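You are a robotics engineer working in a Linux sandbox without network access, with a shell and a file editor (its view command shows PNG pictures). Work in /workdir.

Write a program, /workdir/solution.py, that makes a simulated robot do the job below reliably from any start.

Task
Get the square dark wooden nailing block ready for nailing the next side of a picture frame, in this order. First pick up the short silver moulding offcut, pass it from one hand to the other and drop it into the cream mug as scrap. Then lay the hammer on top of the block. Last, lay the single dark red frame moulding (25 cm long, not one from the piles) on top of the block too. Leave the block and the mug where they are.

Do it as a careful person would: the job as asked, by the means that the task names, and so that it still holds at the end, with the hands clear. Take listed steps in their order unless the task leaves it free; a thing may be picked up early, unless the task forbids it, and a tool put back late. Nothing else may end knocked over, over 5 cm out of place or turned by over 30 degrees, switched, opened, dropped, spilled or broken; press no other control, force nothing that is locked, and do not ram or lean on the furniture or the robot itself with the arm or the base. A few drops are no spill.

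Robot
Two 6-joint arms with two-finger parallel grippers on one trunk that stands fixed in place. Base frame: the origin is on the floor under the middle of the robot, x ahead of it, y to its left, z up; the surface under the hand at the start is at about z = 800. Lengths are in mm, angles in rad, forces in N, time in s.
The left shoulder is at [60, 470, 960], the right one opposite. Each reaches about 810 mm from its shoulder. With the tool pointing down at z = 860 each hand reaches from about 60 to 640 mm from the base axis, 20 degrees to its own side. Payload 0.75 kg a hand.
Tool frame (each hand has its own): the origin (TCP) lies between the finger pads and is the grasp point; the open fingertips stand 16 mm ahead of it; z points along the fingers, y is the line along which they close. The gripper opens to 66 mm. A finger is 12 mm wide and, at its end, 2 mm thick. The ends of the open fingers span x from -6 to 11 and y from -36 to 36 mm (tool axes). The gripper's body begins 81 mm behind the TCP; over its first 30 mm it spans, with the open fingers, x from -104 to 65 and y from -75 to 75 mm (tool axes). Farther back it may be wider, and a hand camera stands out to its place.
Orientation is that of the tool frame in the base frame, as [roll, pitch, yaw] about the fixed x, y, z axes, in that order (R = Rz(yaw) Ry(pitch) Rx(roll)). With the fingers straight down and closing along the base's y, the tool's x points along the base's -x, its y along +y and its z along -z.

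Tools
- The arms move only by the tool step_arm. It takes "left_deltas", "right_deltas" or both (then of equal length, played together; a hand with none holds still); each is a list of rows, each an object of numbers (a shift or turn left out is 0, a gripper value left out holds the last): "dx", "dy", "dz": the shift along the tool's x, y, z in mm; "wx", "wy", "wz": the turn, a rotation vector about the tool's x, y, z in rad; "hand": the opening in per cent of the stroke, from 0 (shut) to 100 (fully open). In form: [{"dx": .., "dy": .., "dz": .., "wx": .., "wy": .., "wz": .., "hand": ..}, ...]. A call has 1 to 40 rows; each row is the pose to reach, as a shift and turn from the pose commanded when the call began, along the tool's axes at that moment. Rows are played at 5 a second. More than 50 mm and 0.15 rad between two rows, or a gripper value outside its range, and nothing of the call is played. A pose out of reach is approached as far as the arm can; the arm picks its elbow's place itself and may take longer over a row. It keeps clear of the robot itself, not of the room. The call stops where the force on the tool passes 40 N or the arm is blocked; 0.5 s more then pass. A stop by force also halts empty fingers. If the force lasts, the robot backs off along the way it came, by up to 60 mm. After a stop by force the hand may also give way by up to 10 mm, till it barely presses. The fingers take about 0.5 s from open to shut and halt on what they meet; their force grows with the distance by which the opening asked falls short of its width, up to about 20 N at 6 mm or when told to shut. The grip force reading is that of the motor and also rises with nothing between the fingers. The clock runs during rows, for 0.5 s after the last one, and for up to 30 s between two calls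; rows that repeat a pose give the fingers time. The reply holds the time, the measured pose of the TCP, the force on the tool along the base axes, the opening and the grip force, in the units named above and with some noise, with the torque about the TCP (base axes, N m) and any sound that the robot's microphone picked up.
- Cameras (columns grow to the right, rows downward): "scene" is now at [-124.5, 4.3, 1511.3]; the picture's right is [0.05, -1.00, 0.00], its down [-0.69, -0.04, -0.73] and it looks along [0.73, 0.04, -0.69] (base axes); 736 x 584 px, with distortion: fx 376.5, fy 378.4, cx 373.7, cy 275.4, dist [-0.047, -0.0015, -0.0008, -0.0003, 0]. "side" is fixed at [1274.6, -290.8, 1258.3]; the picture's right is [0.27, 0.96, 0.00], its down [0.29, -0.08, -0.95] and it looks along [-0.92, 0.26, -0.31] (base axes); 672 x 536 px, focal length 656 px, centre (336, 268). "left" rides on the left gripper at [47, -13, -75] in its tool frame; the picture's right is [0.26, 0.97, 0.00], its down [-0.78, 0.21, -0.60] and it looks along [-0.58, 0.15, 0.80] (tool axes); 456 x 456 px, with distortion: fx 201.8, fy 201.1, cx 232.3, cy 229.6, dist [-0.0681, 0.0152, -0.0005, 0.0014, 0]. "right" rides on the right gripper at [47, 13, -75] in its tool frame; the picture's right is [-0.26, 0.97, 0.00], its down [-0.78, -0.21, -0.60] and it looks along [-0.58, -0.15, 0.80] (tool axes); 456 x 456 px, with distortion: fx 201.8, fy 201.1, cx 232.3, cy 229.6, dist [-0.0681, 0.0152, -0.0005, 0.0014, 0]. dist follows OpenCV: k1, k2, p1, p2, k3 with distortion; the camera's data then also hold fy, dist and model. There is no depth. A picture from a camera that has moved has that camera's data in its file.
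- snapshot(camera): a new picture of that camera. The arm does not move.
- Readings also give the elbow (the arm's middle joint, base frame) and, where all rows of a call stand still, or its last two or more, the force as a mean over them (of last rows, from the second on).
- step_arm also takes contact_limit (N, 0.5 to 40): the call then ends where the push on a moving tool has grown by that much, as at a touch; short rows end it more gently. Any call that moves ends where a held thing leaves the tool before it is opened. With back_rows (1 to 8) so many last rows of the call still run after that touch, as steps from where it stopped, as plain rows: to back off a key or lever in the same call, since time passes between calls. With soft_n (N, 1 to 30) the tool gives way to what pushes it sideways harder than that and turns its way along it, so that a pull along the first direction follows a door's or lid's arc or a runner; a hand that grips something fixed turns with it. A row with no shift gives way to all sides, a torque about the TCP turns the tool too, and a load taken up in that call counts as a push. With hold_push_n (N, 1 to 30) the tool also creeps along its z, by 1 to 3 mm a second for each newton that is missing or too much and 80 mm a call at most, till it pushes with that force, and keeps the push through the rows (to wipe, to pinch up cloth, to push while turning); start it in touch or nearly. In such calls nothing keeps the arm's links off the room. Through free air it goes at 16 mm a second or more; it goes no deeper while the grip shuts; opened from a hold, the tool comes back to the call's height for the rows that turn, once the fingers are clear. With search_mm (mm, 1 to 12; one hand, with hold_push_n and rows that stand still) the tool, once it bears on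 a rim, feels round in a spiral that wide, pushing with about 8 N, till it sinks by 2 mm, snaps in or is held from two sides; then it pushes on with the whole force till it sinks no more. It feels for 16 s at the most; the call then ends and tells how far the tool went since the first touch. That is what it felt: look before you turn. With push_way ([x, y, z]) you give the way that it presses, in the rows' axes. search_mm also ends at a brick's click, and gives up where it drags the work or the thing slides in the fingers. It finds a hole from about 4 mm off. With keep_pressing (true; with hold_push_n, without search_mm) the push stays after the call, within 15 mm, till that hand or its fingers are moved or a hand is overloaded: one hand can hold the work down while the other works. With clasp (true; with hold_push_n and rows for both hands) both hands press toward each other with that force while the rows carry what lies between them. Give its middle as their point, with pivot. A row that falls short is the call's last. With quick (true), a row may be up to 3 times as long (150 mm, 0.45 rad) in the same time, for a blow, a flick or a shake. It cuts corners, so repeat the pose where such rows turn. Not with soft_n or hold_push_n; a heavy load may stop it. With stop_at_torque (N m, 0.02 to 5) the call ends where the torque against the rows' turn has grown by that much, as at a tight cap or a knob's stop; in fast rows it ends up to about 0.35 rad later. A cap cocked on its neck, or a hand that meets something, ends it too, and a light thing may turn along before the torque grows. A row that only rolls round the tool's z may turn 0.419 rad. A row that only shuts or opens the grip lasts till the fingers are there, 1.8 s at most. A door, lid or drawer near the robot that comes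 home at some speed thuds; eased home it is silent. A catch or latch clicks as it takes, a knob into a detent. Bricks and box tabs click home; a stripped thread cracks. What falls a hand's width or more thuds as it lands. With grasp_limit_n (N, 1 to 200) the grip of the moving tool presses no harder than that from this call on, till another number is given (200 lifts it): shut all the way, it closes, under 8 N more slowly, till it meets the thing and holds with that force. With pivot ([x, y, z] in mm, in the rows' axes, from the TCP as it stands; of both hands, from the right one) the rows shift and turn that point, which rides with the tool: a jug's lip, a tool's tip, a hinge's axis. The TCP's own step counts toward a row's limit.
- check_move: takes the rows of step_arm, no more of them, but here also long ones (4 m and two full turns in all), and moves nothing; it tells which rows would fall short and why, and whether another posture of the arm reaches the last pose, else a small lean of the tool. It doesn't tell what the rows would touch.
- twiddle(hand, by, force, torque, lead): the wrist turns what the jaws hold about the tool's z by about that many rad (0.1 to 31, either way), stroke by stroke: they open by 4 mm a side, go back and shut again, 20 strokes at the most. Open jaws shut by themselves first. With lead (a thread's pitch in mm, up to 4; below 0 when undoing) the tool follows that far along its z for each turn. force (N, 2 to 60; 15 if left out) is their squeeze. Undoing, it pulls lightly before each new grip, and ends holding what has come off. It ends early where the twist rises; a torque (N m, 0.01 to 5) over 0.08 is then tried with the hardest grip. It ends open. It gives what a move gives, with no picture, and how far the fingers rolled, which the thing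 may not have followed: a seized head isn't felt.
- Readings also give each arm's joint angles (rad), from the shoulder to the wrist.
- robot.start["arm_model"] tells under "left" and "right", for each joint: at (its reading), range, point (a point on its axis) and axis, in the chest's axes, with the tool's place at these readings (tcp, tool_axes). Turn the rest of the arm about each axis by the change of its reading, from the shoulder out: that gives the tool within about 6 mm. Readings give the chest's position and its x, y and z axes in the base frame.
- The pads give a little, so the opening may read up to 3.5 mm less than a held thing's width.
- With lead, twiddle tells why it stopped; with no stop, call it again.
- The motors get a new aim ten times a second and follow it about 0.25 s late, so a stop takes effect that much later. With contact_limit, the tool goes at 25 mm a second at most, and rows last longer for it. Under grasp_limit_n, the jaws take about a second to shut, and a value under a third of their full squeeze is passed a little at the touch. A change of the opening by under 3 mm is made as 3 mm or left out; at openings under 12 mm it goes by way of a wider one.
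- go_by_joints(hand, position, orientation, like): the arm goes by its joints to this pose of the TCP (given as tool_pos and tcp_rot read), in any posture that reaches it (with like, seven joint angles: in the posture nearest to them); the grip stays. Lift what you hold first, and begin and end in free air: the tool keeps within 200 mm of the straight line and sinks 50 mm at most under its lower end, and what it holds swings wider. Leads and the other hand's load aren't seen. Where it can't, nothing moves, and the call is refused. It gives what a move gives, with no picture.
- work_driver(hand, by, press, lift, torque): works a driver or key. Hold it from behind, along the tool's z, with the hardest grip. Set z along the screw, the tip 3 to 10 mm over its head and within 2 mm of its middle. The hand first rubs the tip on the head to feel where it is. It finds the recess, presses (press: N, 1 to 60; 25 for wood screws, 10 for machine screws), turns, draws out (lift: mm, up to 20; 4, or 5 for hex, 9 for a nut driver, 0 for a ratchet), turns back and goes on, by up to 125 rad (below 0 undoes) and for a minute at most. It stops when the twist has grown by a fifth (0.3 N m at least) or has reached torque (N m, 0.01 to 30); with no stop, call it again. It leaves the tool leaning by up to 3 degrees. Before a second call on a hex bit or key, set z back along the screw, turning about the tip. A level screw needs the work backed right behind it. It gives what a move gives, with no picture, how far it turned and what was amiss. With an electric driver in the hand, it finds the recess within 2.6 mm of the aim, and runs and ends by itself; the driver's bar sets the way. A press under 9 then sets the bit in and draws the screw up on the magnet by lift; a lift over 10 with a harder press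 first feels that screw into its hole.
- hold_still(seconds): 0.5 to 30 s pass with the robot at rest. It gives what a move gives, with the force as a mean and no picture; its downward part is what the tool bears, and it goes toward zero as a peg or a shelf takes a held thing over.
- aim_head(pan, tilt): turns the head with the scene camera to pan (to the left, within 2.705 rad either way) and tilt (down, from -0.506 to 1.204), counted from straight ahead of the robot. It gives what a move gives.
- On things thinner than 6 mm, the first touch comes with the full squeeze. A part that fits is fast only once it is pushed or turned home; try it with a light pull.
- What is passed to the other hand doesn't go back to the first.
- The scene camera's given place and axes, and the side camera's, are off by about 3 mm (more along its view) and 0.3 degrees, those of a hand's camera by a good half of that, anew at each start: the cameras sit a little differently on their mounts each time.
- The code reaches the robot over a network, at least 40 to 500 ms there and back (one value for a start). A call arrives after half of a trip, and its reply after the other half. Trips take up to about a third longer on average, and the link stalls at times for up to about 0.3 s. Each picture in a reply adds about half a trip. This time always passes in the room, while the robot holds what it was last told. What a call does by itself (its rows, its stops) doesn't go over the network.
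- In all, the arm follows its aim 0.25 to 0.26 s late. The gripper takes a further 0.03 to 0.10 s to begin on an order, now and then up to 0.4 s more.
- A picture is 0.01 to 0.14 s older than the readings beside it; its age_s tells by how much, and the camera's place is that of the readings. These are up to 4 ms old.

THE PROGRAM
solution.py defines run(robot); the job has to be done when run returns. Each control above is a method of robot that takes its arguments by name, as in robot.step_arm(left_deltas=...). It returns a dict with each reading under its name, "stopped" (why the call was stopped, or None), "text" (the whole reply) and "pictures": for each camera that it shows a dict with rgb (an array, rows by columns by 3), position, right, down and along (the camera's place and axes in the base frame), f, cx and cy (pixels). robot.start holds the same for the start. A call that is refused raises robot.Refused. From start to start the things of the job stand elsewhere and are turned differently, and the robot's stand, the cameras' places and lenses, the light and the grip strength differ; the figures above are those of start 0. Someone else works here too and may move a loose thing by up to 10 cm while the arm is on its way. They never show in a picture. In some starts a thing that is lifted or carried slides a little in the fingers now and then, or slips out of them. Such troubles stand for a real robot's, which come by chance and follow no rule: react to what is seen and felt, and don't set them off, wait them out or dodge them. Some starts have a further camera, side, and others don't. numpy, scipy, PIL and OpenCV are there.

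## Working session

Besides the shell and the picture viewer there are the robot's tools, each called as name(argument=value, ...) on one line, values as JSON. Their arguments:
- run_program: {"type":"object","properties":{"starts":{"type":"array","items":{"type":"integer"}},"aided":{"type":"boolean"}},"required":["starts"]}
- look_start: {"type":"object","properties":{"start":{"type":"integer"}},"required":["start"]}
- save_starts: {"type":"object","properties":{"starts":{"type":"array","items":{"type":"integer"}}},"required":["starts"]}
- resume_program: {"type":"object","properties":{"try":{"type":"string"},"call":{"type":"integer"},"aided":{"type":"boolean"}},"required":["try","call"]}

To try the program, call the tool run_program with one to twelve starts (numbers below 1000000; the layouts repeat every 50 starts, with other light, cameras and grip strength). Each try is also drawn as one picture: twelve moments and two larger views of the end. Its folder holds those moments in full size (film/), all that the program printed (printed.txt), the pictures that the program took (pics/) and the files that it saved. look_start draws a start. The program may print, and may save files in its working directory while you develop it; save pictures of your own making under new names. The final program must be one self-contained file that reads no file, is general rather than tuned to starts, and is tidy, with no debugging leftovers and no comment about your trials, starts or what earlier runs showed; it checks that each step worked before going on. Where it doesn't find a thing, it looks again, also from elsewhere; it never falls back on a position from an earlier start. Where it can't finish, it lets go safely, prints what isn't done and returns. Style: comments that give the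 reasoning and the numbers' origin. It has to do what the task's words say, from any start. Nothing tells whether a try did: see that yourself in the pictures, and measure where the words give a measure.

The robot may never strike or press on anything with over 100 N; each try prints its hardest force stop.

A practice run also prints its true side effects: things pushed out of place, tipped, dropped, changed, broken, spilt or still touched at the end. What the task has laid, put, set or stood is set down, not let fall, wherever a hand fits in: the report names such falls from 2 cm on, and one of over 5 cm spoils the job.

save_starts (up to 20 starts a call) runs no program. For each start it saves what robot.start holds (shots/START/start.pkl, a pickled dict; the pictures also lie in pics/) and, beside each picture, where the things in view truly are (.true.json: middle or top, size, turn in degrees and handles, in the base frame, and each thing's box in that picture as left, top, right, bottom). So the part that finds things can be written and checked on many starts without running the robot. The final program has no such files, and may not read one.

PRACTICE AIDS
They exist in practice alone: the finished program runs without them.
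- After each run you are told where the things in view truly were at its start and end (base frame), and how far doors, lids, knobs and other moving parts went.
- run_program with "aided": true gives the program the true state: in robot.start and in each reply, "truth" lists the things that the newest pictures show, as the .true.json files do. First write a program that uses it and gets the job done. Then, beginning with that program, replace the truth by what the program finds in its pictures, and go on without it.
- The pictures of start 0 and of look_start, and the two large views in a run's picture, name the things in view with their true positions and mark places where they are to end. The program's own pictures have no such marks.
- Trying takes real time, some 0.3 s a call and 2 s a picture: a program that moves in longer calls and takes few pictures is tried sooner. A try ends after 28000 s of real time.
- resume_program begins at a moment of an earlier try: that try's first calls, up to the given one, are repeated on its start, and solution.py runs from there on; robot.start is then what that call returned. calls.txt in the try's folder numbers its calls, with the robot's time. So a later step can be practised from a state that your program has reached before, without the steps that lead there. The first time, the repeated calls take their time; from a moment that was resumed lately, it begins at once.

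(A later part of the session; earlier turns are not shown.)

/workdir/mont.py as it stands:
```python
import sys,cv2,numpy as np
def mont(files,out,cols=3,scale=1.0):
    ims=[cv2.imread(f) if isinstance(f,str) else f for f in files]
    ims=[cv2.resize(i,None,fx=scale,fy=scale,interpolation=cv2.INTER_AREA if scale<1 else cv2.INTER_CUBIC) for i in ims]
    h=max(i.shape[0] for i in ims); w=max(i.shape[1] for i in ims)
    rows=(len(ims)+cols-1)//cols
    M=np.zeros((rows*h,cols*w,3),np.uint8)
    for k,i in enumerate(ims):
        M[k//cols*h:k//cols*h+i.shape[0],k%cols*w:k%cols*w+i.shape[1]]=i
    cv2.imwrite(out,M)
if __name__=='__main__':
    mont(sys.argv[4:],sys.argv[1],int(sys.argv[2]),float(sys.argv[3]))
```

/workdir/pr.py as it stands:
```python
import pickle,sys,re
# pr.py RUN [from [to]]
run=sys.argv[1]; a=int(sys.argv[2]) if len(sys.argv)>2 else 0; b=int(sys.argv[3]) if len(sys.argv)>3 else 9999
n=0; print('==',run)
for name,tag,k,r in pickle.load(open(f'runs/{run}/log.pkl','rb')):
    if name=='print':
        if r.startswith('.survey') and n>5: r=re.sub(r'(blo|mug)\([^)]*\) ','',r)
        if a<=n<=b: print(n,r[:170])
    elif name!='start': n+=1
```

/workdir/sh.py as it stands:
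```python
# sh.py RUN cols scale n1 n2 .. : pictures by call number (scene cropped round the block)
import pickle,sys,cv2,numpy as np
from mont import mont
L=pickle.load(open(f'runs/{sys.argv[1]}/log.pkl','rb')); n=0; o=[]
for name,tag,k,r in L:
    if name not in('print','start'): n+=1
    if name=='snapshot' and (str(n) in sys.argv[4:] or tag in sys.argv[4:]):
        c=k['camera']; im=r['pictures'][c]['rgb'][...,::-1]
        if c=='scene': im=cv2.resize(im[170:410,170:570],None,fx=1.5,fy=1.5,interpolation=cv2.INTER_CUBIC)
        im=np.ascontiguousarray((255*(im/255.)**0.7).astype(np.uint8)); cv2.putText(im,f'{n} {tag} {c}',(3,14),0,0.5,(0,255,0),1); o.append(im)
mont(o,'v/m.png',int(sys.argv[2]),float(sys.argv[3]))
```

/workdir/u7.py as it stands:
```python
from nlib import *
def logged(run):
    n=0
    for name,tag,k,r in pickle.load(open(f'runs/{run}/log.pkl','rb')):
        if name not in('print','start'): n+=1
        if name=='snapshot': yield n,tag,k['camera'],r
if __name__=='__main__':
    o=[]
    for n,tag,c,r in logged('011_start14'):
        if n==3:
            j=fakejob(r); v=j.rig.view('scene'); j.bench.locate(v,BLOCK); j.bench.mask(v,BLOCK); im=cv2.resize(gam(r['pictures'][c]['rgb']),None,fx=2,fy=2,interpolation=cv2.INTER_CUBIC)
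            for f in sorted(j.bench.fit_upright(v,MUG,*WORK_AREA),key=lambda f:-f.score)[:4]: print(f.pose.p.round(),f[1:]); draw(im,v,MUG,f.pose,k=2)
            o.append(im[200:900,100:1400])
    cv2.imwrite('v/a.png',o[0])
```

View /workdir/runs/014_start19/film.png

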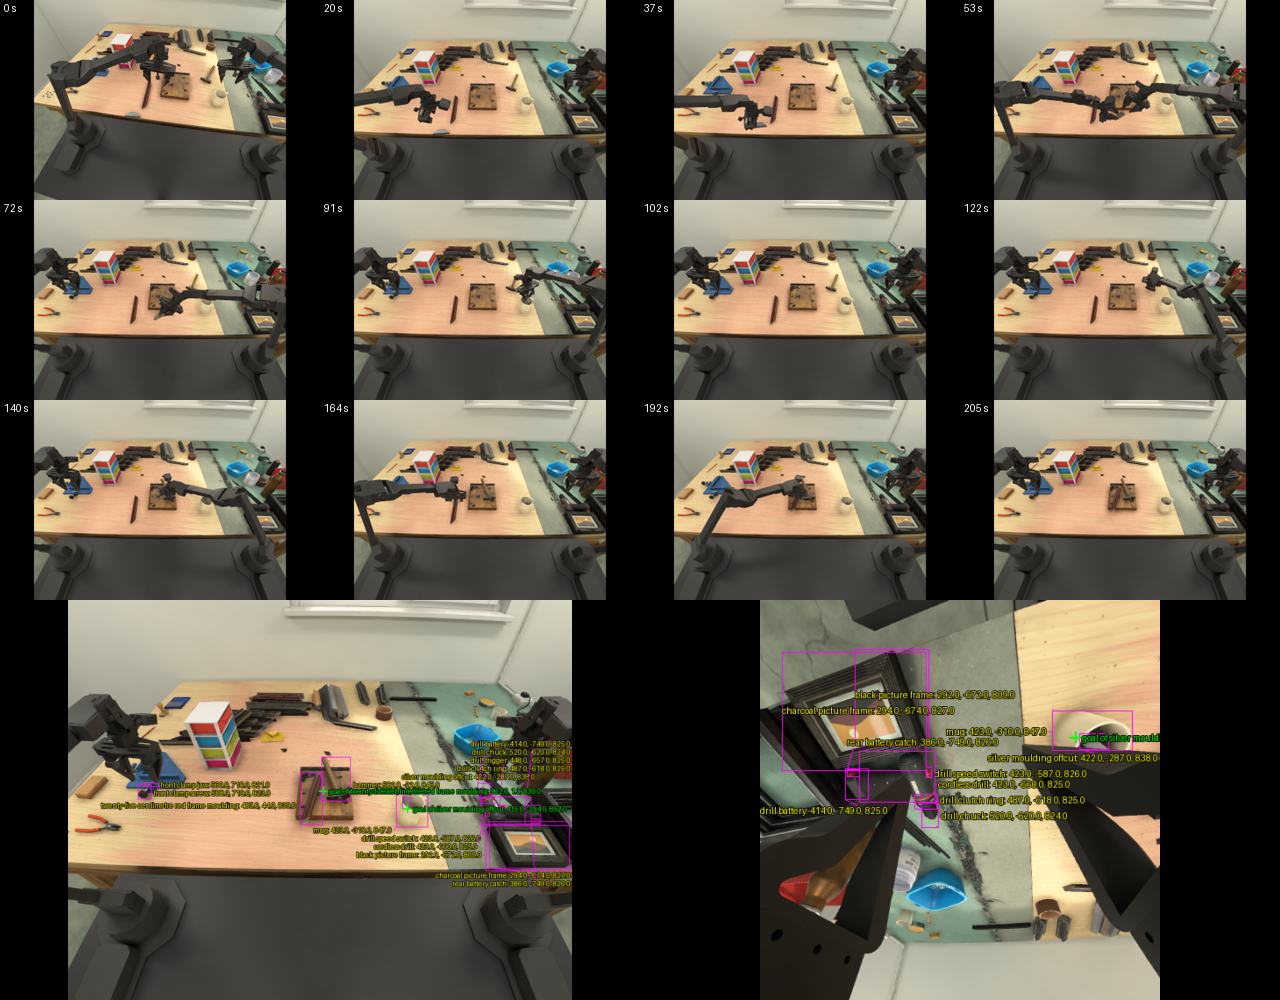

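```bash
cd /workdir && python pr.py 014_start20 | cut -c1-150; ls runs/014_start20/film
```

```text
== 014_start20
3 .survey blo(3 0 0 y1 r-0|tNone) mug(2 -3 -0 y-0 r0|t0) red(6 1 0 y0 r0|t0) sil(0 -4 0 y-1 r0|t0) ham(-0 3 0 y1 r0|t0) q1.00/1.0 q1.00/1.0 q1.00/1.0 
5 .look sil(6 4 0 y-1 r0|t0) q0.99/1.0
7 .look sil(2 2 0 y-1 r0|t0) q1.00/1.0
9 .look sil(23 2 0 y-2 r0|t0) q0.68/0.7
9 .pick setback ['q0.68/0.7']
9 Setback: the silver offcut has been moved.
13 .survey red(6 1 0 y0 r0|t0) sil(-0 -4 0 y-0 r0|t0) ham(0 3 0 y1 r0|t0) q1.00/1.0 q1.00/1.0 q1.00/1.0 q1.00/1.0 q1.00/1.0 mug False
15 .look sil(8 1 0 y-1 r0|t0) q1.00/1.0
17 .look sil(4 0 0 y-1 r0|t0) q1.00/1.0
19 .look sil(2 -0 0 y-1 r0|t0) q1.00/1.0
21 .look sil(2 -0 0 y-1 r0|t0) q1.00/1.0
23 .sink True left 20 xy [-4.  2.] Fz -4.9
27 .lifted left w-1 p0 r0 sil(4 -1 1 y-3 r1|t0) w 29.0
32 .offer [-6. -4.  5.] q0.73/1.0 q0.87/1.0
36 .offer [2. 0. 2.] q0.72/1.0 q0.81/1.0
39 .offer [2. 1. 0.] q0.77/0.9 q0.77/1.0
45 .load [12.  1. 77.] q0.99/0.4
48 .mug True mug(4 -8 0 y0 r0|t0) sil(-4 -1 -5 y36 r56|t86) q1.00/0.7
58 .sink False left -4 xy [-0.  0.] Fz 6.7
64 .survey red(6 1 0 y0 r0|t0) ham(0 3 0 y1 r0|t0) q1.00/1.0 q1.00/1.0 q0.46/1.0 q1.00/1.0 q1.00/1.0 mug True
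66 .look ham(4 8 0 y8 r0|t0) q0.85/0.4
68 .look ham(2 -3 0 y5 r0|t0) q0.84/0.4
70 .look ham(-2 -6 0 y4 r0|t0) q0.92/0.4
74 .sink True left 19 xy [2. 1.] Fz 5.6
78 .lifted right w-1 p40 r0 ham(-3 -7 0 y3 r0|t2) w 17.0
80 .carried ham(-1 -7 6 y3 r-0|t1) w 17.0
89 .sink True left 25 xy [1. 2.] Fz 8.6
95 .survey red(6 2 0 y0 r0|t0) ham(-20 1 -0 y-1 r0|t0) q1.00/1.0 q1.00/1.0 q0.48/1.0 q1.00/1.0 q0.99/0.7 mug True
97 .look red(5 5 0 y1 r0|t0) q1.00/0.6
99 .look red(13 3 0 y0 r0|t0) q1.00/0.6
101 .look red(21 2 0 y0 r0|t0) q1.00/0.6
103 .look red(22 2 0 y0 r0|t0) q1.00/0.6
105 .sink True left 20 xy [1. 1.] Fz 4.4
109 .lifted left w1 p25 r0 red(5 2 -1 y-1 r0|t1) w 29.0
111 .carried red(7 4 0 y0 r-1|t3) w 29.0
118 .sink True left 21 xy [ 1. -1.] Fz 7.0
124 .survey red(-3 1 0 y0 r0|t0) ham(-20 1 0 y-1 r0|t0) q1.00/1.0 q1.00/1.0 q0.48/1.0 q0.91/0.8 q1.00/0.7 mug True
125 Done.
125 t 219.4 cpu 26
00_0s.png
01_20s.png
02_34s.png
03_52s.png
04_70s.png
05_87s.png
06_106s.png
07_124s.png
08_144s.png
09_168s.png
10_195s.png
11_220s.png
```

```bash
cd /workdir && cat u8.py; python sh.py 014_start20 4 0.8 7 9 19 21
```

```text
# replay the close looks of logged picks
from u7 import *
import nlib
Q=[]; _b=nlib.best_of
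def bo(f):
    f=_b(f); Q.append(f); return f
nlib.best_of=bo
def sequences(run):
    seq=[]; TR={}
    for n,tag,c,r in logged(run):
        if tag!='look_at_stick' and seq: yield seq,S,TR0; seq=[]
        if tag=='survey': TR0=T(r)
        if tag=='look_at_stick':
            if not seq:
                p=np.array(r['reading'][c+'_tool_pos']); S=min((s for s in (OFFCUT,HAMMER,MOULDING) if KEY[s] in TR0),key=lambda s:np.linalg.norm((truepose(s,TR0).apply(s.balance)-p)[:2]))
            seq.append((n,c,r))
if __name__=='__main__':
  want={'h':HAMMER,'m':MOULDING,'o':OFFCUT}[sys.argv[2]]
  for d in sorted(glob.glob('runs/'+sys.argv[1])):
    if '011_start14' in d: continue
    for seq,S,TR in sequences(d[5:]):
        if S is not want or TR[KEY[S]]['tilt']>5: continue
        j=fakejob(); j.bench.where[BLOCK]=truepose(BLOCK,TR); pose=truepose(S,TR); line=''
        for i,(n,c,r) in enumerate(seq):
            j.rig.robot.pic=r; j.rig.reading=r['reading']; arm=j.rig.arms[c=='right']; t=truepose(S,T(r)) or truepose(S,TR)
            mv=np.linalg.norm(t.p-truepose(S,TR).p)
            try: pose=j.look_at_stick(arm,S,pose,*([i==0] if len(sys.argv)>3 else []))
            except Setback: line+=' | LOST q%.2f'%Q[-1].quality+(' MOVED%.0f'%mv)*int(mv>3); break
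            e=t.inv().apply(pose.apply(S.balance))-S.balance
            line+=' | %3.0f %3.0f q%.2f'%(*e[:2],Q[-1].quality)+' ROLL'*(S.rest(pose) is not S.rests[0])+(' MOVED%.0f'%mv)*int(mv>3)
        print(d[5:].replace('_start','/'),seq[0][0],line,flush=True)
```

View /workdir/v/m.png

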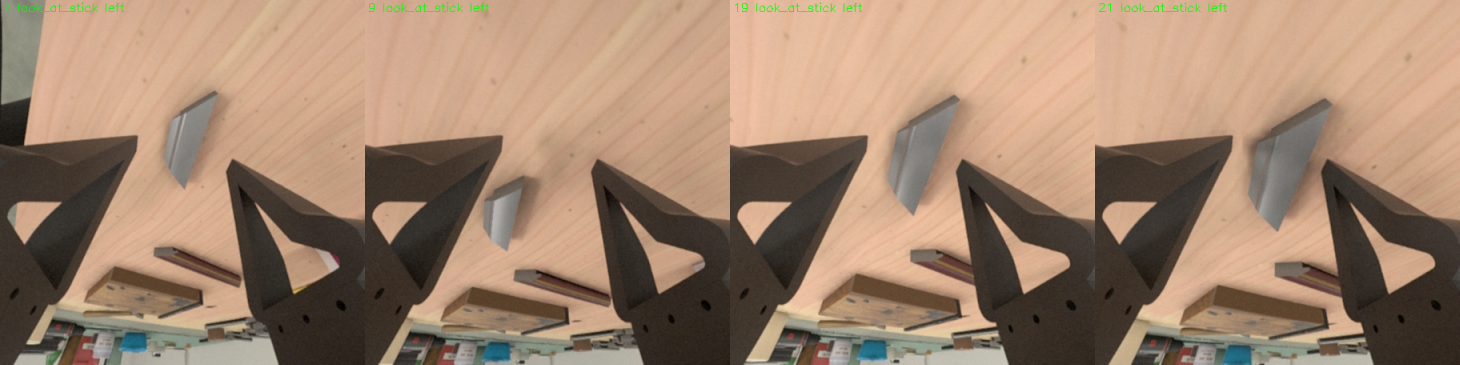

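run_program(starts=[21,22,23,24,25,26,27,28], aided=true)

```text
start 21: the program ran to its end; ended at 445 s after 261 calls; force stops 0; side effects: none; picture: runs/015_start21/film.png
truly, at the start (base frame, mm): silver moulding offcut middle [331.0, 424.0, 809.0], turned -67.0 degrees; mug middle [314.0, -189.0, 847.0], turned 133.0 degrees; hammer middle [538.0, -287.0, 810.0], turned -74.0 degrees; nailing block top [522.0, 50.0, 830.0], turned -91.0 degrees; twenty-five centimetre red frame moulding middle [428.0, 207.0, 809.0], turned 9.0 degrees; nailing block middle [530.0, 50.0, 818.0], turned -90.0 degrees
truly, at the end (base frame, mm): silver moulding offcut middle [329.0, -193.0, 839.0], turned 66.0 degrees; mug middle [314.0, -189.0, 847.0], turned 133.0 degrees; hammer middle [537.0, 30.0, 844.0], turned 17.0 degrees; nailing block top [522.0, 52.0, 830.0], turned -91.0 degrees; twenty-five centimetre red frame moulding middle [490.0, 94.0, 839.0], turned 5.0 degrees; drill speed switch middle [423.0, -537.0, 826.0], slid to 0.0 (shut 0.0, open 10.0); cordless drill middle [423.0, -610.0, 825.0], turned -3.0 degrees; charcoal picture frame middle [294.0, -624.0, 827.0], turned -92.0 degrees; drill trigger middle [448.0, -608.0, 825.0], slid to -0.0 (shut 0.0, open 8.0); black picture frame middle [292.0, -622.0, 809.0], turned -90.0 degrees; drill clutch ring middle [487.0, -568.0, 825.0], turned to -0.0 degrees (shut 0.0, open 288.0); drill chuck middle [520.0, -570.0, 824.0], turned to -0.0 degrees (shut 0.0, open 360.0); rear battery catch middle [385.0, -699.0, 826.0], turned to -0.0 degrees (shut 0.0, open 10.0); drill battery middle [414.0, -699.0, 825.0], turned -3.0 degrees; black spacer strip middle [566.0, -671.0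, 803.0], turned -161.0 degrees; black spacer strip middle [581.0, -655.0, 803.0], turned -161.0 degrees
truly, parts that move: drill speed switch slides from 0 (shut) to 10 (open) mm: 0 at the start, 0 to 0 on the way, 0 at the end; drill trigger slides from 0 (shut) to 8 (open) mm: -0 at the start, -0 to -0 on the way, -0 at the end; drill clutch ring turns from 0 (shut) to 288 (open) degrees: -0 at the start, -0 to -0 on the way, -0 at the end; drill chuck turns from 0 (shut) to 360 (open) degrees: -0 at the start, -0 to -0 on the way, -0 at the end; rear battery catch turns from 0 (shut) to 10 (open) degrees: -0 at the start, -0 to -0 on the way, -0 at the end; front clamp screw turns from 0 (shut) to 1440 (open) degrees: 0 at the start, 0 to 0 on the way, 0 at the end; front clamp jaw slides from 0 (shut) to 12 (open) mm: 0 at the start, 0 to 0 on the way, 0 at the end; red mini drawer slides from 0 (shut) to 88 (open) mm: 0 at the start, 0 to 0 on the way, 0 at the end
[89] Setback: the hands did not meet.
[193] Setback: the hammer is not where it was seen.
[261] Done.
[261] t 444.8 cpu 35

start 22: the program ran to its end; ended at 243 s after 134 calls; force stops 1, the hardest at 50 N; side effects: none; picture: runs/015_start22/film.png
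truly, at the start (base frame, mm): silver moulding offcut middle [241.0, 329.0, 809.0], turned -106.0 degrees; mug middle [275.0, -172.0, 847.0], turned 50.0 degrees; hammer middle [524.0, -279.0, 810.0], turned -72.0 degrees; nailing block top [522.0, 50.0, 830.0], turned -91.0 degrees; twenty-five centimetre red frame moulding middle [472.0, 197.0, 809.0], turned -8.0 degrees; nailing block middle [530.0, 50.0, 818.0], turned -90.0 degrees
truly, at the end (base frame, mm): silver moulding offcut middle [256.0, -192.0, 837.0], turned 39.0 degrees; mug middle [275.0, -172.0, 847.0], turned 50.0 degrees; hammer middle [518.0, 23.0, 840.0], turned 14.0 degrees; nailing block top [522.0, 50.0, 830.0], turned -91.0 degrees; twenty-five centimetre red frame moulding middle [475.0, 104.0, 839.0], turned -2.0 degrees; drill speed switch middle [423.0, -537.0, 826.0], slid to 0.0 (shut 0.0, open 10.0); cordless drill middle [423.0, -610.0, 825.0], turned -3.0 degrees; charcoal picture frame middle [294.0, -624.0, 827.0], turned -92.0 degrees; drill trigger middle [448.0, -607.0, 825.0], slid to -0.0 (shut 0.0, open 8.0); black picture frame middle [292.0, -622.0, 809.0], turned -90.0 degrees; drill clutch ring middle [487.0, -568.0, 825.0], turned to -0.0 degrees (shut 0.0, open 288.0); drill chuck middle [520.0, -570.0, 824.0], turned to -0.0 degrees (shut 0.0, open 360.0); rear battery catch middle [386.0, -699.0, 826.0], turned to -0.0 degrees (shut 0.0, open 10.0); drill battery middle [414.0, -699.0, 825.0], turned -3.0 degrees; black spacer strip middle [566.0, -670.0, 803.0], turned -161.0 degrees; black spacer strip middle [582.0, -655.0, 803.0], turned -161.0 degrees
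truly, parts that move: drill speed switch slides from 0 (shut) to 10 (open) mm: 0 at the start, 0 to 0 on the way, 0 at the end; drill trigger slides from 0 (shut) to 8 (open) mm: -0 at the start, -0 to -0 on the way, -0 at the end; drill clutch ring turns from 0 (shut) to 288 (open) degrees: -0 at the start, -0 to -0 on the way, -0 at the end; drill chuck turns from 0 (shut) to 360 (open) degrees: -0 at the start, -0 to -0 on the way, -0 at the end; rear battery catch turns from 0 (shut) to 10 (open) degrees: -0 at the start, -0 to -0 on the way, -0 at the end; front clamp screw turns from 0 (shut) to 1440 (open) degrees: 0 at the start, 0 to 0 on the way, 0 at the end; red mini drawer slides from 0 (shut) to 88 (open) mm: 0 at the start, 0 to 0 on the way, 0 at the end; blue mini drawer slides from 0 (shut) to 88 (open) mm: -0 at the start, -0 to -0 on the way, -0 at the end
[14] !! pick ['stops so far: 1, the hardest at 50 N', 'stopped in row 2 (left hand): the force on the tool passed its limit at 50 N (the readings are from after the ']
[14] Setback: stopped in row 2 (left hand): the force on the tool passed its limit at 50 N (the readings are from after the stop); the commanded pose is now the measured one.
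[134] Done.
[134] t 243.1 cpu 25

start 23: the program ran to its end; ended at 289 s after 167 calls; force stops 0; side effects: none; picture: runs/015_start23/film.png
truly, at the start (base frame, mm): silver moulding offcut middle [346.0, 314.0, 809.0], turned -123.0 degrees; mug middle [349.0, -324.0, 847.0], turned 136.0 degrees; hammer middle [533.0, -263.0, 810.0], turned -113.0 degrees; nailing block top [572.0, 50.0, 830.0], turned -91.0 degrees; twenty-five centimetre red frame moulding middle [570.0, 313.0, 809.0], turned -142.0 degrees; nailing block middle [580.0, 50.0, 818.0], turned -90.0 degrees
truly, at the end (base frame, mm): silver moulding offcut middle [372.0, -334.0, 837.0], turned -166.0 degrees; mug middle [349.0, -324.0, 847.0], turned 136.0 degrees; hammer middle [518.0, -16.0, 840.0], turned -158.0 degrees; nailing block top [572.0, 50.0, 830.0], turned -91.0 degrees; twenty-five centimetre red frame moulding middle [535.0, 93.0, 839.0], turned -166.0 degrees; charcoal picture frame middle [344.0, -624.0, 827.0], turned -92.0 degrees; drill speed switch middle [473.0, -537.0, 826.0], slid to 0.0 (shut 0.0, open 10.0); black picture frame middle [342.0, -622.0, 809.0], turned -90.0 degrees; cordless drill middle [473.0, -610.0, 825.0], turned -3.0 degrees; drill trigger middle [498.0, -607.0, 825.0], slid to -0.0 (shut 0.0, open 8.0); drill clutch ring middle [537.0, -568.0, 825.0], turned to -0.0 degrees (shut 0.0, open 288.0); rear battery catch middle [436.0, -699.0, 826.0], turned to -0.0 degrees (shut 0.0, open 10.0); drill chuck middle [570.0, -570.0, 824.0], turned to -0.0 degrees (shut 0.0, open 360.0); drill battery middle [464.0, -699.0, 825.0], turned -3.0 degrees; black spacer strip middle [616.0, -670.0, 803.0], turned -161.0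 degrees
truly, parts that move: drill speed switch slides from 0 (shut) to 10 (open) mm: 0 at the start, 0 to 0 on the way, 0 at the end; drill trigger slides from 0 (shut) to 8 (open) mm: -0 at the start, -0 to -0 on the way, -0 at the end; drill clutch ring turns from 0 (shut) to 288 (open) degrees: -0 at the start, -0 to -0 on the way, -0 at the end; rear battery catch turns from 0 (shut) to 10 (open) degrees: -0 at the start, -0 to -0 on the way, -0 at the end; drill chuck turns from 0 (shut) to 360 (open) degrees: -0 at the start, -0 to -0 on the way, -0 at the end; front clamp screw turns from 0 (shut) to 1440 (open) degrees: 0 at the start, 0 to 0 on the way, 0 at the end; blue mini drawer slides from 0 (shut) to 88 (open) mm: -0 at the start, -0 to -0 on the way, -0 at the end; red mini drawer slides from 0 (shut) to 88 (open) mm: 0 at the start, 0 to 0 on the way, 0 at the end
[15] !! pick ['stopped in row 8 (left hand): the held thing left the tool; the commanded pose is now the measured one']
[15] Setback: the silver offcut slipped in the left hand.
[32] !! pick ['stopped in row 10 (left hand): the held thing left the tool; the commanded pose is now the measured one']
[32] Setback: the silver offcut slipped in the left hand.
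[167] Done.
[167] t 289.0 cpu 29

start 24: the program ran to its end; ended at 248 s after 129 calls; force stops 0; side effects: none; picture: runs/015_start24/film.png
truly, at the start (base frame, mm): silver moulding offcut middle [521.0, 361.0, 809.0], turned 109.0 degrees; mug middle [366.0, -342.0, 847.0], turned 76.0 degrees; hammer middle [684.0, -130.0, 810.0], turned -10.0 degrees; nailing block top [572.0, 50.0, 830.0], turned -91.0 degrees; twenty-five centimetre red frame moulding middle [447.0, 297.0, 809.0], turned -94.0 degrees; nailing block middle [580.0, 50.0, 818.0], turned -90.0 degrees
truly, at the end (base frame, mm): silver moulding offcut middle [354.0, -365.0, 838.0], turned 37.0 degrees; mug middle [366.0, -342.0, 847.0], turned 76.0 degrees; hammer middle [571.0, 31.0, 840.0], turned 15.0 degrees; nailing block top [572.0, 50.0, 830.0], turned -91.0 degrees; twenty-five centimetre red frame moulding middle [537.0, 95.0, 839.0], turned 2.0 degrees; charcoal picture frame middle [344.0, -624.0, 827.0], turned -92.0 degrees; drill speed switch middle [473.0, -537.0, 826.0], slid to 0.0 (shut 0.0, open 10.0); black picture frame middle [342.0, -622.0, 809.0], turned -90.0 degrees; cordless drill middle [473.0, -610.0, 825.0], turned -3.0 degrees; drill trigger middle [498.0, -608.0, 825.0], slid to -0.0 (shut 0.0, open 8.0); drill clutch ring middle [537.0, -568.0, 825.0], turned to -0.0 degrees (shut 0.0, open 288.0); rear battery catch middle [435.0, -699.0, 826.0], turned to -0.0 degrees (shut 0.0, open 10.0); drill chuck middle [570.0, -570.0, 824.0], turned to -0.0 degrees (shut 0.0, open 360.0); drill battery middle [464.0, -699.0, 825.0], turned -3.0 degrees; black spacer strip middle [616.0, -671.0, 803.0], turned -161.0 degrees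; black spacer strip middle [611.0, -683.0, 803.0], turned -161.0 degrees
truly, parts that move: drill speed switch slides from 0 (shut) to 10 (open) mm: 0 at the start, 0 to 0 on the way, 0 at the end; drill trigger slides from 0 (shut) to 8 (open) mm: -0 at the start, -0 to -0 on the way, -0 at the end; drill clutch ring turns from 0 (shut) to 288 (open) degrees: -0 at the start, -0 to -0 on the way, -0 at the end; rear battery catch turns from 0 (shut) to 10 (open) degrees: -0 at the start, -0 to -0 on the way, -0 at the end; drill chuck turns from 0 (shut) to 360 (open) degrees: -0 at the start, -0 to -0 on the way, -0 at the end; blue mini drawer slides from 0 (shut) to 88 (open) mm: -0 at the start, -0 to -0 on the way, -0 at the end; red mini drawer slides from 0 (shut) to 88 (open) mm: 0 at the start, 0 to 0 on the way, 0 at the end; green mini drawer slides from 0 (shut) to 88 (open) mm: -0 at the start, -0 to -0 on the way, -0 at the end
[94] !! lay_on_block ["right hand out of reach, approached as far as the arm can: row 1 (row 1: the arm can't take that pose from thi"]
[129] Done.
[129] t 247.4 cpu 23

start 25: the program ran to its end; ended at 115 s after 51 calls; force stops 3, the hardest at 40 N; side effects: maroon was pushed out of place; maroon was pushed out of place; maroon was pushed out of place; maroon was pushed out of place; maroon was pushed out of place; maroon was pushed out of place; picture: runs/015_start25/film.png
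truly, at the start (base frame, mm): silver moulding offcut middle [363.0, 397.0, 809.0], turned -22.0 degrees; mug middle [283.0, -170.0, 847.0], turned 108.0 degrees; hammer middle [543.0, -253.0, 810.0], turned -45.0 degrees; nailing block top [522.0, 50.0, 830.0], turned -91.0 degrees; twenty-five centimetre red frame moulding middle [558.0, 270.0, 809.0], turned -6.0 degrees; nailing block middle [530.0, 50.0, 818.0], turned -90.0 degrees
truly, at the end (base frame, mm): silver moulding offcut middle [363.0, 397.0, 809.0], turned -22.0 degrees; mug middle [283.0, -170.0, 847.0], turned 108.0 degrees; hammer middle [543.0, -253.0, 810.0], turned -45.0 degrees; nailing block top [522.0, 50.0, 830.0], turned -91.0 degrees; twenty-five centimetre red frame moulding middle [558.0, 270.0, 809.0], turned -6.0 degrees; drill speed switch middle [423.0, -537.0, 826.0], slid to 0.0 (shut 0.0, open 10.0); cordless drill middle [423.0, -610.0, 825.0], turned -3.0 degrees; charcoal picture frame middle [294.0, -624.0, 827.0], turned -92.0 degrees; drill trigger middle [448.0, -608.0, 825.0], slid to -0.0 (shut 0.0, open 8.0); drill clutch ring middle [487.0, -568.0, 825.0], turned to -0.0 degrees (shut 0.0, open 288.0); black picture frame middle [292.0, -622.0, 809.0], turned -90.0 degrees; drill chuck middle [520.0, -570.0, 824.0], turned to -0.0 degrees (shut 0.0, open 360.0); rear battery catch middle [385.0, -699.0, 826.0], turned to -0.0 degrees (shut 0.0, open 10.0); drill battery middle [414.0, -699.0, 825.0], turned -3.0 degrees; black spacer strip middle [566.0, -671.0, 803.0], turned -161.0 degrees; black spacer strip middle [581.0, -655.0, 803.0], turned -161.0 degrees
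truly, parts that move: drill speed switch slides from 0 (shut) to 10 (open) mm: 0 at the start, 0 to 0 on the way, 0 at the end; drill trigger slides from 0 (shut) to 8 (open) mm: -0 at the start, -0 to -0 on the way, -0 at the end; drill clutch ring turns from 0 (shut) to 288 (open) degrees: -0 at the start, -0 to -0 on the way, -0 at the end; drill chuck turns from 0 (shut) to 360 (open) degrees: -0 at the start, -0 to -0 on the way, -0 at the end; rear battery catch turns from 0 (shut) to 10 (open) degrees: -0 at the start, -0 to -0 on the way, -0 at the end; blue mini drawer slides from 0 (shut) to 88 (open) mm: 0 at the start, 0 to 0 on the way, 0 at the end; red mini drawer slides from 0 (shut) to 88 (open) mm: 0 at the start, 0 to 0 on the way, 0 at the end; green mini drawer slides from 0 (shut) to 88 (open) mm: 0 at the start, 0 to 0 on the way, 0 at the end
[5] Setback: the silver offcut is not where it was seen.
[23] pulled silver offcut
[30] !! pull_closer ['stops so far: 1, the hardest at 40 N', 'stopped in row 9 (left hand): the force on the tool passed its limit at 40 N (the readings are from after the ']
[32] !! pull_closer ['stops so far: 2, the hardest at 40 N', 'stopped in row 5 (left hand): the force on the tool passed its limit at 40 N (the readings are from after the ']
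[33] !! pull_closer ['stops so far: 3, the hardest at 40 N', 'stopped in row 6 (left hand): the force on the tool passed its limit at 40 N (the readings are from after the ']
[33] Setback: stopped in row 6 (left hand): the force on the tool passed its limit at 40 N (the readings are from after the stop); the commanded pose is now the measured one.
[38] Setback: the left hand does not reach that far.
[41] Setback: the left hand does not reach that far.
[44] Setback: the left hand does not reach that far.
[47] Setback: the left hand does not reach that far.
[51] Not done: the offcut from hand to hand and into the mug; the hammer onto the block; the moulding onto the block; the last check of the hammer.
[51] t 114.7 cpu 29

start 26: the program ran to its end; ended at 235 s after 133 calls; force stops 0; side effects: none; picture: runs/015_start26/film.png
truly, at the start (base frame, mm): silver moulding offcut middle [468.0, 272.0, 809.0], turned -58.0 degrees; mug middle [302.0, -280.0, 847.0], turned -147.0 degrees; hammer middle [706.0, -246.0, 810.0], turned -14.0 degrees; nailing block top [522.0, 0.0, 830.0], turned -91.0 degrees; twenty-five centimetre red frame moulding middle [606.0, 247.0, 809.0], turned -90.0 degrees; nailing block middle [530.0, 0.0, 818.0], turned -90.0 degrees; drill speed switch middle [423.0, -587.0, 826.0], slid to 0.0 (shut 0.0, open 10.0)
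truly, at the end (base frame, mm): silver moulding offcut middle [324.0, -262.0, 837.0], turned 48.0 degrees; mug middle [303.0, -279.0, 847.0], turned -150.0 degrees; hammer middle [548.0, -30.0, 844.0], turned 12.0 degrees; nailing block top [521.0, 3.0, 830.0], turned -91.0 degrees; twenty-five centimetre red frame moulding middle [491.0, 47.0, 839.0], turned -4.0 degrees; drill speed switch middle [423.0, -587.0, 826.0], slid to 0.0 (shut 0.0, open 10.0); cordless drill middle [423.0, -660.0, 825.0], turned -3.0 degrees; charcoal picture frame middle [294.0, -674.0, 827.0], turned -92.0 degrees; drill clutch ring middle [487.0, -618.0, 825.0], turned to -0.0 degrees (shut 0.0, open 288.0); drill trigger middle [448.0, -657.0, 825.0], slid to -0.0 (shut 0.0, open 8.0); black picture frame middle [292.0, -672.0, 809.0], turned -90.0 degrees; drill chuck middle [520.0, -620.0, 824.0], turned to -0.0 degrees (shut 0.0, open 360.0); rear battery catch middle [386.0, -749.0, 826.0], turned to -0.0 degrees (shut 0.0, open 10.0); drill battery middle [414.0, -749.0, 825.0], turned -3.0 degrees; front clamp screw middle [508.0, 710.0, 823.0], turned to 0.0 degrees (shut 0.0, open 1440.0); front clamp jaw middle [560.0, 710.0, 821.0], slid to 0.0 (shut 0.0, open 12.0)
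truly, parts that move: drill speed switch slides from 0 (shut) to 10 (open) mm: 0 at the start, 0 to 0 on the way, 0 at the end; drill clutch ring turns from 0 (shut) to 288 (open) degrees: -0 at the start, -0 to -0 on the way, -0 at the end; drill trigger slides from 0 (shut) to 8 (open) mm: -0 at the start, -0 to -0 on the way, -0 at the end; drill chuck turns from 0 (shut) to 360 (open) degrees: -0 at the start, -0 to -0 on the way, -0 at the end; rear battery catch turns from 0 (shut) to 10 (open) degrees: -0 at the start, -0 to -0 on the way, -0 at the end; front clamp screw turns from 0 (shut) to 1440 (open) degrees: 0 at the start, 0 to 0 on the way, 0 at the end; front clamp jaw slides from 0 (shut) to 12 (open) mm: 0 at the start, 0 to 0 on the way, 0 at the end; blue mini drawer slides from 0 (shut) to 88 (open) mm: -0 at the start, -0 to -0 on the way, -0 at the end
[9] Setback: the silver offcut has been moved.
[133] Done.
[133] t 234.9 cpu 26

start 27: the program ran to its end; ended at 216 s after 142 calls; force stops 0; side effects: none; picture: runs/015_start27/film.png
truly, at the start (base frame, mm): silver moulding offcut middle [306.0, 418.0, 809.0], turned -1.0 degrees; mug middle [325.0, -269.0, 847.0], turned 159.0 degrees; hammer middle [561.0, -252.0, 810.0], turned -26.0 degrees; nailing block top [522.0, 50.0, 830.0], turned -91.0 degrees; twenty-five centimetre red frame moulding middle [509.0, 363.0, 809.0], turned 22.0 degrees; nailing block middle [530.0, 50.0, 818.0], turned -90.0 degrees
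truly, at the end (base frame, mm): silver moulding offcut middle [336.0, -267.0, 838.0], turned 130.0 degrees; mug middle [325.0, -269.0, 847.0], turned 159.0 degrees; hammer middle [531.0, 33.0, 844.0], turned 17.0 degrees; nailing block top [522.0, 50.0, 830.0], turned -91.0 degrees; twenty-five centimetre red frame moulding middle [488.0, 92.0, 839.0], turned 3.0 degrees; drill speed switch middle [423.0, -537.0, 826.0], slid to 0.0 (shut 0.0, open 10.0); cordless drill middle [423.0, -610.0, 825.0], turned -3.0 degrees; charcoal picture frame middle [294.0, -624.0, 827.0], turned -92.0 degrees; drill trigger middle [448.0, -608.0, 825.0], slid to -0.0 (shut 0.0, open 8.0); black picture frame middle [292.0, -622.0, 809.0], turned -90.0 degrees; drill clutch ring middle [487.0, -568.0, 825.0], turned to -0.0 degrees (shut 0.0, open 288.0); drill chuck middle [520.0, -570.0, 824.0], turned to -0.0 degrees (shut 0.0, open 360.0); rear battery catch middle [385.0, -699.0, 826.0], turned to -0.0 degrees (shut 0.0, open 10.0); drill battery middle [414.0, -699.0, 825.0], turned -3.0 degrees; black spacer strip middle [566.0, -671.0, 803.0], turned -161.0 degrees; black spacer strip middle [581.0, -655.0, 803.0], turned -161.0 degrees
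truly, parts that move: drill speed switch slides from 0 (shut) to 10 (open) mm: 0 at the start, 0 to 0 on the way, 0 at the end; drill trigger slides from 0 (shut) to 8 (open) mm: -0 at the start, -0 to -0 on the way, -0 at the end; drill clutch ring turns from 0 (shut) to 288 (open) degrees: -0 at the start, -0 to -0 on the way, -0 at the end; drill chuck turns from 0 (shut) to 360 (open) degrees: -0 at the start, -0 to -0 on the way, -0 at the end; rear battery catch turns from 0 (shut) to 10 (open) degrees: -0 at the start, -0 to -0 on the way, -0 at the end; front clamp screw turns from 0 (shut) to 1440 (open) degrees: 0 at the start, 0 to 0 on the way, 0 at the end; red mini drawer slides from 0 (shut) to 88 (open) mm: 0 at the start, 0 to 0 on the way, 0 at the end; blue mini drawer slides from 0 (shut) to 88 (open) mm: -0 at the start, -0 to -0 on the way, -0 at the end
[18] !! hand_over ['stopped in row 12 (left hand): the held thing left the tool; the commanded pose is now the measured one']
[18] Setback: the silver offcut slipped in the left hand.
[142] Done.
[142] t 215.7 cpu 26

start 28: the program ran to its end; ended at 230 s after 133 calls; force stops 0; side effects: none; picture: runs/015_start28/film.png
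truly, at the start (base frame, mm): silver moulding offcut middle [445.0, 412.0, 809.0], turned 36.0 degrees; mug middle [309.0, -113.0, 847.0], turned -129.0 degrees; hammer middle [553.0, -306.0, 810.0], turned -80.0 degrees; nailing block top [522.0, 100.0, 830.0], turned -91.0 degrees; twenty-five centimetre red frame moulding middle [447.0, 287.0, 809.0], turned 165.0 degrees; nailing block middle [530.0, 100.0, 818.0], turned -90.0 degrees
truly, at the end (base frame, mm): silver moulding offcut middle [328.0, -93.0, 837.0], turned 39.0 degrees; mug middle [309.0, -113.0, 847.0], turned -129.0 degrees; hammer middle [517.0, 85.0, 840.0], turned 13.0 degrees; nailing block top [521.0, 99.0, 830.0], turned -91.0 degrees; twenty-five centimetre red frame moulding middle [485.0, 163.0, 839.0], turned -180.0 degrees; drill speed switch middle [423.0, -487.0, 826.0], slid to 0.0 (shut 0.0, open 10.0); charcoal picture frame middle [294.0, -574.0, 827.0], turned -92.0 degrees; cordless drill middle [423.0, -560.0, 825.0], turned -3.0 degrees; black picture frame middle [292.0, -572.0, 809.0], turned -90.0 degrees; drill trigger middle [448.0, -558.0, 825.0], slid to -0.0 (shut 0.0, open 8.0); drill clutch ring middle [487.0, -518.0, 825.0], turned to -0.0 degrees (shut 0.0, open 288.0); rear battery catch middle [385.0, -649.0, 826.0], turned to -0.0 degrees (shut 0.0, open 10.0); drill battery middle [414.0, -649.0, 825.0], turned -3.0 degrees; drill chuck middle [520.0, -520.0, 824.0], turned to -0.0 degrees (shut 0.0, open 360.0); bronze water bottle middle [555.0, -742.0, 919.0], turned -90.0 degrees; black spacer strip middle [566.0, -621.0, 803.0], turned -161.0 degrees
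truly, parts that move: drill speed switch slides from 0 (shut) to 10 (open) mm: 0 at the start, 0 to 0 on the way, 0 at the end; drill trigger slides from 0 (shut) to 8 (open) mm: -0 at the start, -0 to -0 on the way, -0 at the end; drill clutch ring turns from 0 (shut) to 288 (open) degrees: -0 at the start, -0 to -0 on the way, -0 at the end; rear battery catch turns from 0 (shut) to 10 (open) degrees: -0 at the start, -0 to -0 on the way, -0 at the end; drill chuck turns from 0 (shut) to 360 (open) degrees: -0 at the start, -0 to -0 on the way, -0 at the end; blue mini drawer slides from 0 (shut) to 88 (open) mm: -0 at the start, -0 to -0 on the way, -0 at the end; red mini drawer slides from 0 (shut) to 88 (open) mm: 0 at the start, 0 to 0 on the way, 0 at the end; green mini drawer slides from 0 (shut) to 88 (open) mm: -0 at the start, -0 to -0 on the way, -0 at the end
[133] Done.
[133] t 229.8 cpu 23
```

```bash
cd /workdir; python pr.py 015_start25 0 40 | cut -c1-200; cat u6.py; cat u7.py
```

```text
== 015_start25
3 .survey blo(-10 1 -0 y1 r0|tNone) mug(-6 3 -0 y0 r0|t0) red(-10 0 0 y1 r0|t0) sil(279 288 6 y-66 r90|t0) ham(-7 -5 0 y-0 r0|t0) q0.97/1.0 q1.00/1.0 q1.00/1.0 q0.95/1.0 q0
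5 .look_at_stick setback ['q0.58/0.4']
5 .pull_closer setback ['q0.58/0.4']
5 Setback: the silver offcut is not where it was seen.
9 .survey red(-10 0 0 y1 r0|t0) sil(294 296 0 y96 r0|t0) ham(-7 -5 0 y-0 r0|t0) q0.97/1.0 q1.00/1.0 q1.00/1.0 q0.95/1.0 q0.88/1.0 mug False
11 .look sil(322 348 6 y111 r90|t0) q0.82/0.9
13 .look sil(348 391 6 y102 r90|t0) q0.64/0.7
19 .sink True left 46 xy [-96.  -7.] Fz 8.7
23 pulled silver offcut
27 .survey red(-10 0 0 y1 r0|t0) sil(300 318 0 y93 r0|t0) ham(-8 -6 0 y0 r0|t0) q0.96/1.0 q1.00/1.0 q1.00/1.0 q0.95/1.0 q0.91/1.0 mug False
29 .look sil(312 290 0 y102 r0|t0) q0.67/0.7
30 !! pull_closer ['stops so far: 1, the hardest at 40 N', 'stopped in row 9 (left hand): the force on the tool passed its limit at 40 N (the readings are from after the ']
32 !! pull_closer ['stops so far: 2, the hardest at 40 N', 'stopped in row 5 (left hand): the force on the tool passed its limit at 40 N (the readings are from after the ']
33 !! pull_closer ['stops so far: 3, the hardest at 40 N', 'stopped in row 6 (left hand): the force on the tool passed its limit at 40 N (the readings are from after the ']
33 .pull_closer setback ['q0.67/0.7']
33 Setback: stopped in row 6 (left hand): the force on the tool passed its limit at 40 N (the readings are from after the stop); the commanded pose is now the measured one.
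38 .survey red(-10 0 0 y1 r0|t0) sil(322 294 0 y108 r0|t0) ham(-8 -6 0 y0 r0|t0) q0.97/1.0 q1.00/1.0 q1.00/1.0 q0.95/1.0 q0.84/1.0 mug False
38 .pull_closer setback []
38 Setback: the left hand does not reach that far.
# u6.py RUN n stick : all fits of survey n; where[] of laid things is set as the job would
from nlib import *
import nlib
run,N=sys.argv[1],int(sys.argv[2]); S={'h':HAMMER,'m':MOULDING,'o':OFFCUT}[sys.argv[3]]; V=[]
_f=Bench.fit_stick; n=0
def fs(s,view,stick,*a):
    r=_f(s,view,stick,*a)
    if n==N and stick is S:
        V.append((view,r,view.hidden.copy()))
        for f in sorted(r,key=lambda f:-f.score)[:8]: print(f.pose.p.round(),'y%.0f r%.0f q%.2f seen%.2f score%.2f'%(np.degrees(f.pose.yaw),np.degrees(stick.rest(f.pose).roll),f.quality,f.seen,f.score))
    return r
Bench.fit_stick=fs
L=pickle.load(open(f'runs/{run}/log.pkl','rb')); j=fakejob(); j.withdraw=lambda:None; j.rig.call=lambda *a,**k:None
S_=[]
for name,tag,k,r in L:
    if name not in('print','start'): n+=1
    if name=='snapshot' and tag=='survey' and n<=N: S_.append((n,r))
for i,(n,r) in enumerate(S_):
    if 0<i<len(S_)-2: continue
    if n==N and len(sys.argv)>4: j.bench.where[S]=j.bench.where[BLOCK]@flat([-30,55,9],0)
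    j.rig.robot.pic=r; j.rig.reading=r['reading']; j.survey(); j.passed=True; j.bench.carried|={HAMMER,MOULDING,OFFCUT}; last=r
print('truth',T(last)[KEY[S]])
v,fits,hid=V[-1]; im=cv2.resize(gam(last['pictures']['scene']['rgb']),None,fx=3,fy=3,interpolation=cv2.INTER_CUBIC)
for m,c in ((hid,(255,0,0)),(v.likely>0 if v.likely is not None else v.hidden,(0,255,255))):
    cs,_=cv2.findContours(cv2.resize(m.astype(np.uint8),None,fx=3,fy=3),cv2.RETR_LIST,cv2.CHAIN_APPROX_NONE); cv2.drawContours(im,cs,-1,c,1)
for f,c in zip(sorted(fits,key=lambda f:-f.score)[::3],((0,255,0),(0,0,255),(255,0,255))): draw(im,v,S,f.pose,c,3)
cv2.imwrite('v/m.png',im[500:1300,500:1700])
from nlib import *
def logged(run):
    n=0
    for name,tag,k,r in pickle.load(open(f'runs/{run}/log.pkl','rb')):
        if name not in('print','start'): n+=1
        if name=='snapshot': yield n,tag,k['camera'],r
if __name__=='__main__':
    o=[]
    for n,tag,c,r in logged('011_start14'):
        if n==3:
            j=fakejob(r); v=j.rig.view('scene'); j.bench.locate(v,BLOCK); j.bench.mask(v,BLOCK); im=cv2.resize(gam(r['pictures'][c]['rgb']),None,fx=2,fy=2,interpolation=cv2.INTER_CUBIC)
            for f in sorted(j.bench.fit_upright(v,MUG,*WORK_AREA),key=lambda f:-f.score)[:4]: print(f.pose.p.round(),f[1:]); draw(im,v,MUG,f.pose,k=2)
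            o.append(im[200:900,100:1400])
    cv2.imwrite('v/a.png',o[0])
```

```bash
cd /workdir && python - <<'E'
from u7 import *
import cv2
from mont import mont
o=[]
for n,tag,c,r in logged('015_start25'):
    if n in (3,):
        im=r['pictures'][c]['rgb'][...,::-1]; o.append(cv2.resize(im[100:420,60:660],None,fx=2,fy=2,interpolation=cv2.INTER_CUBIC))
cv2.imwrite('v/m.png',o[0])
E
```

```text
(no output)
```

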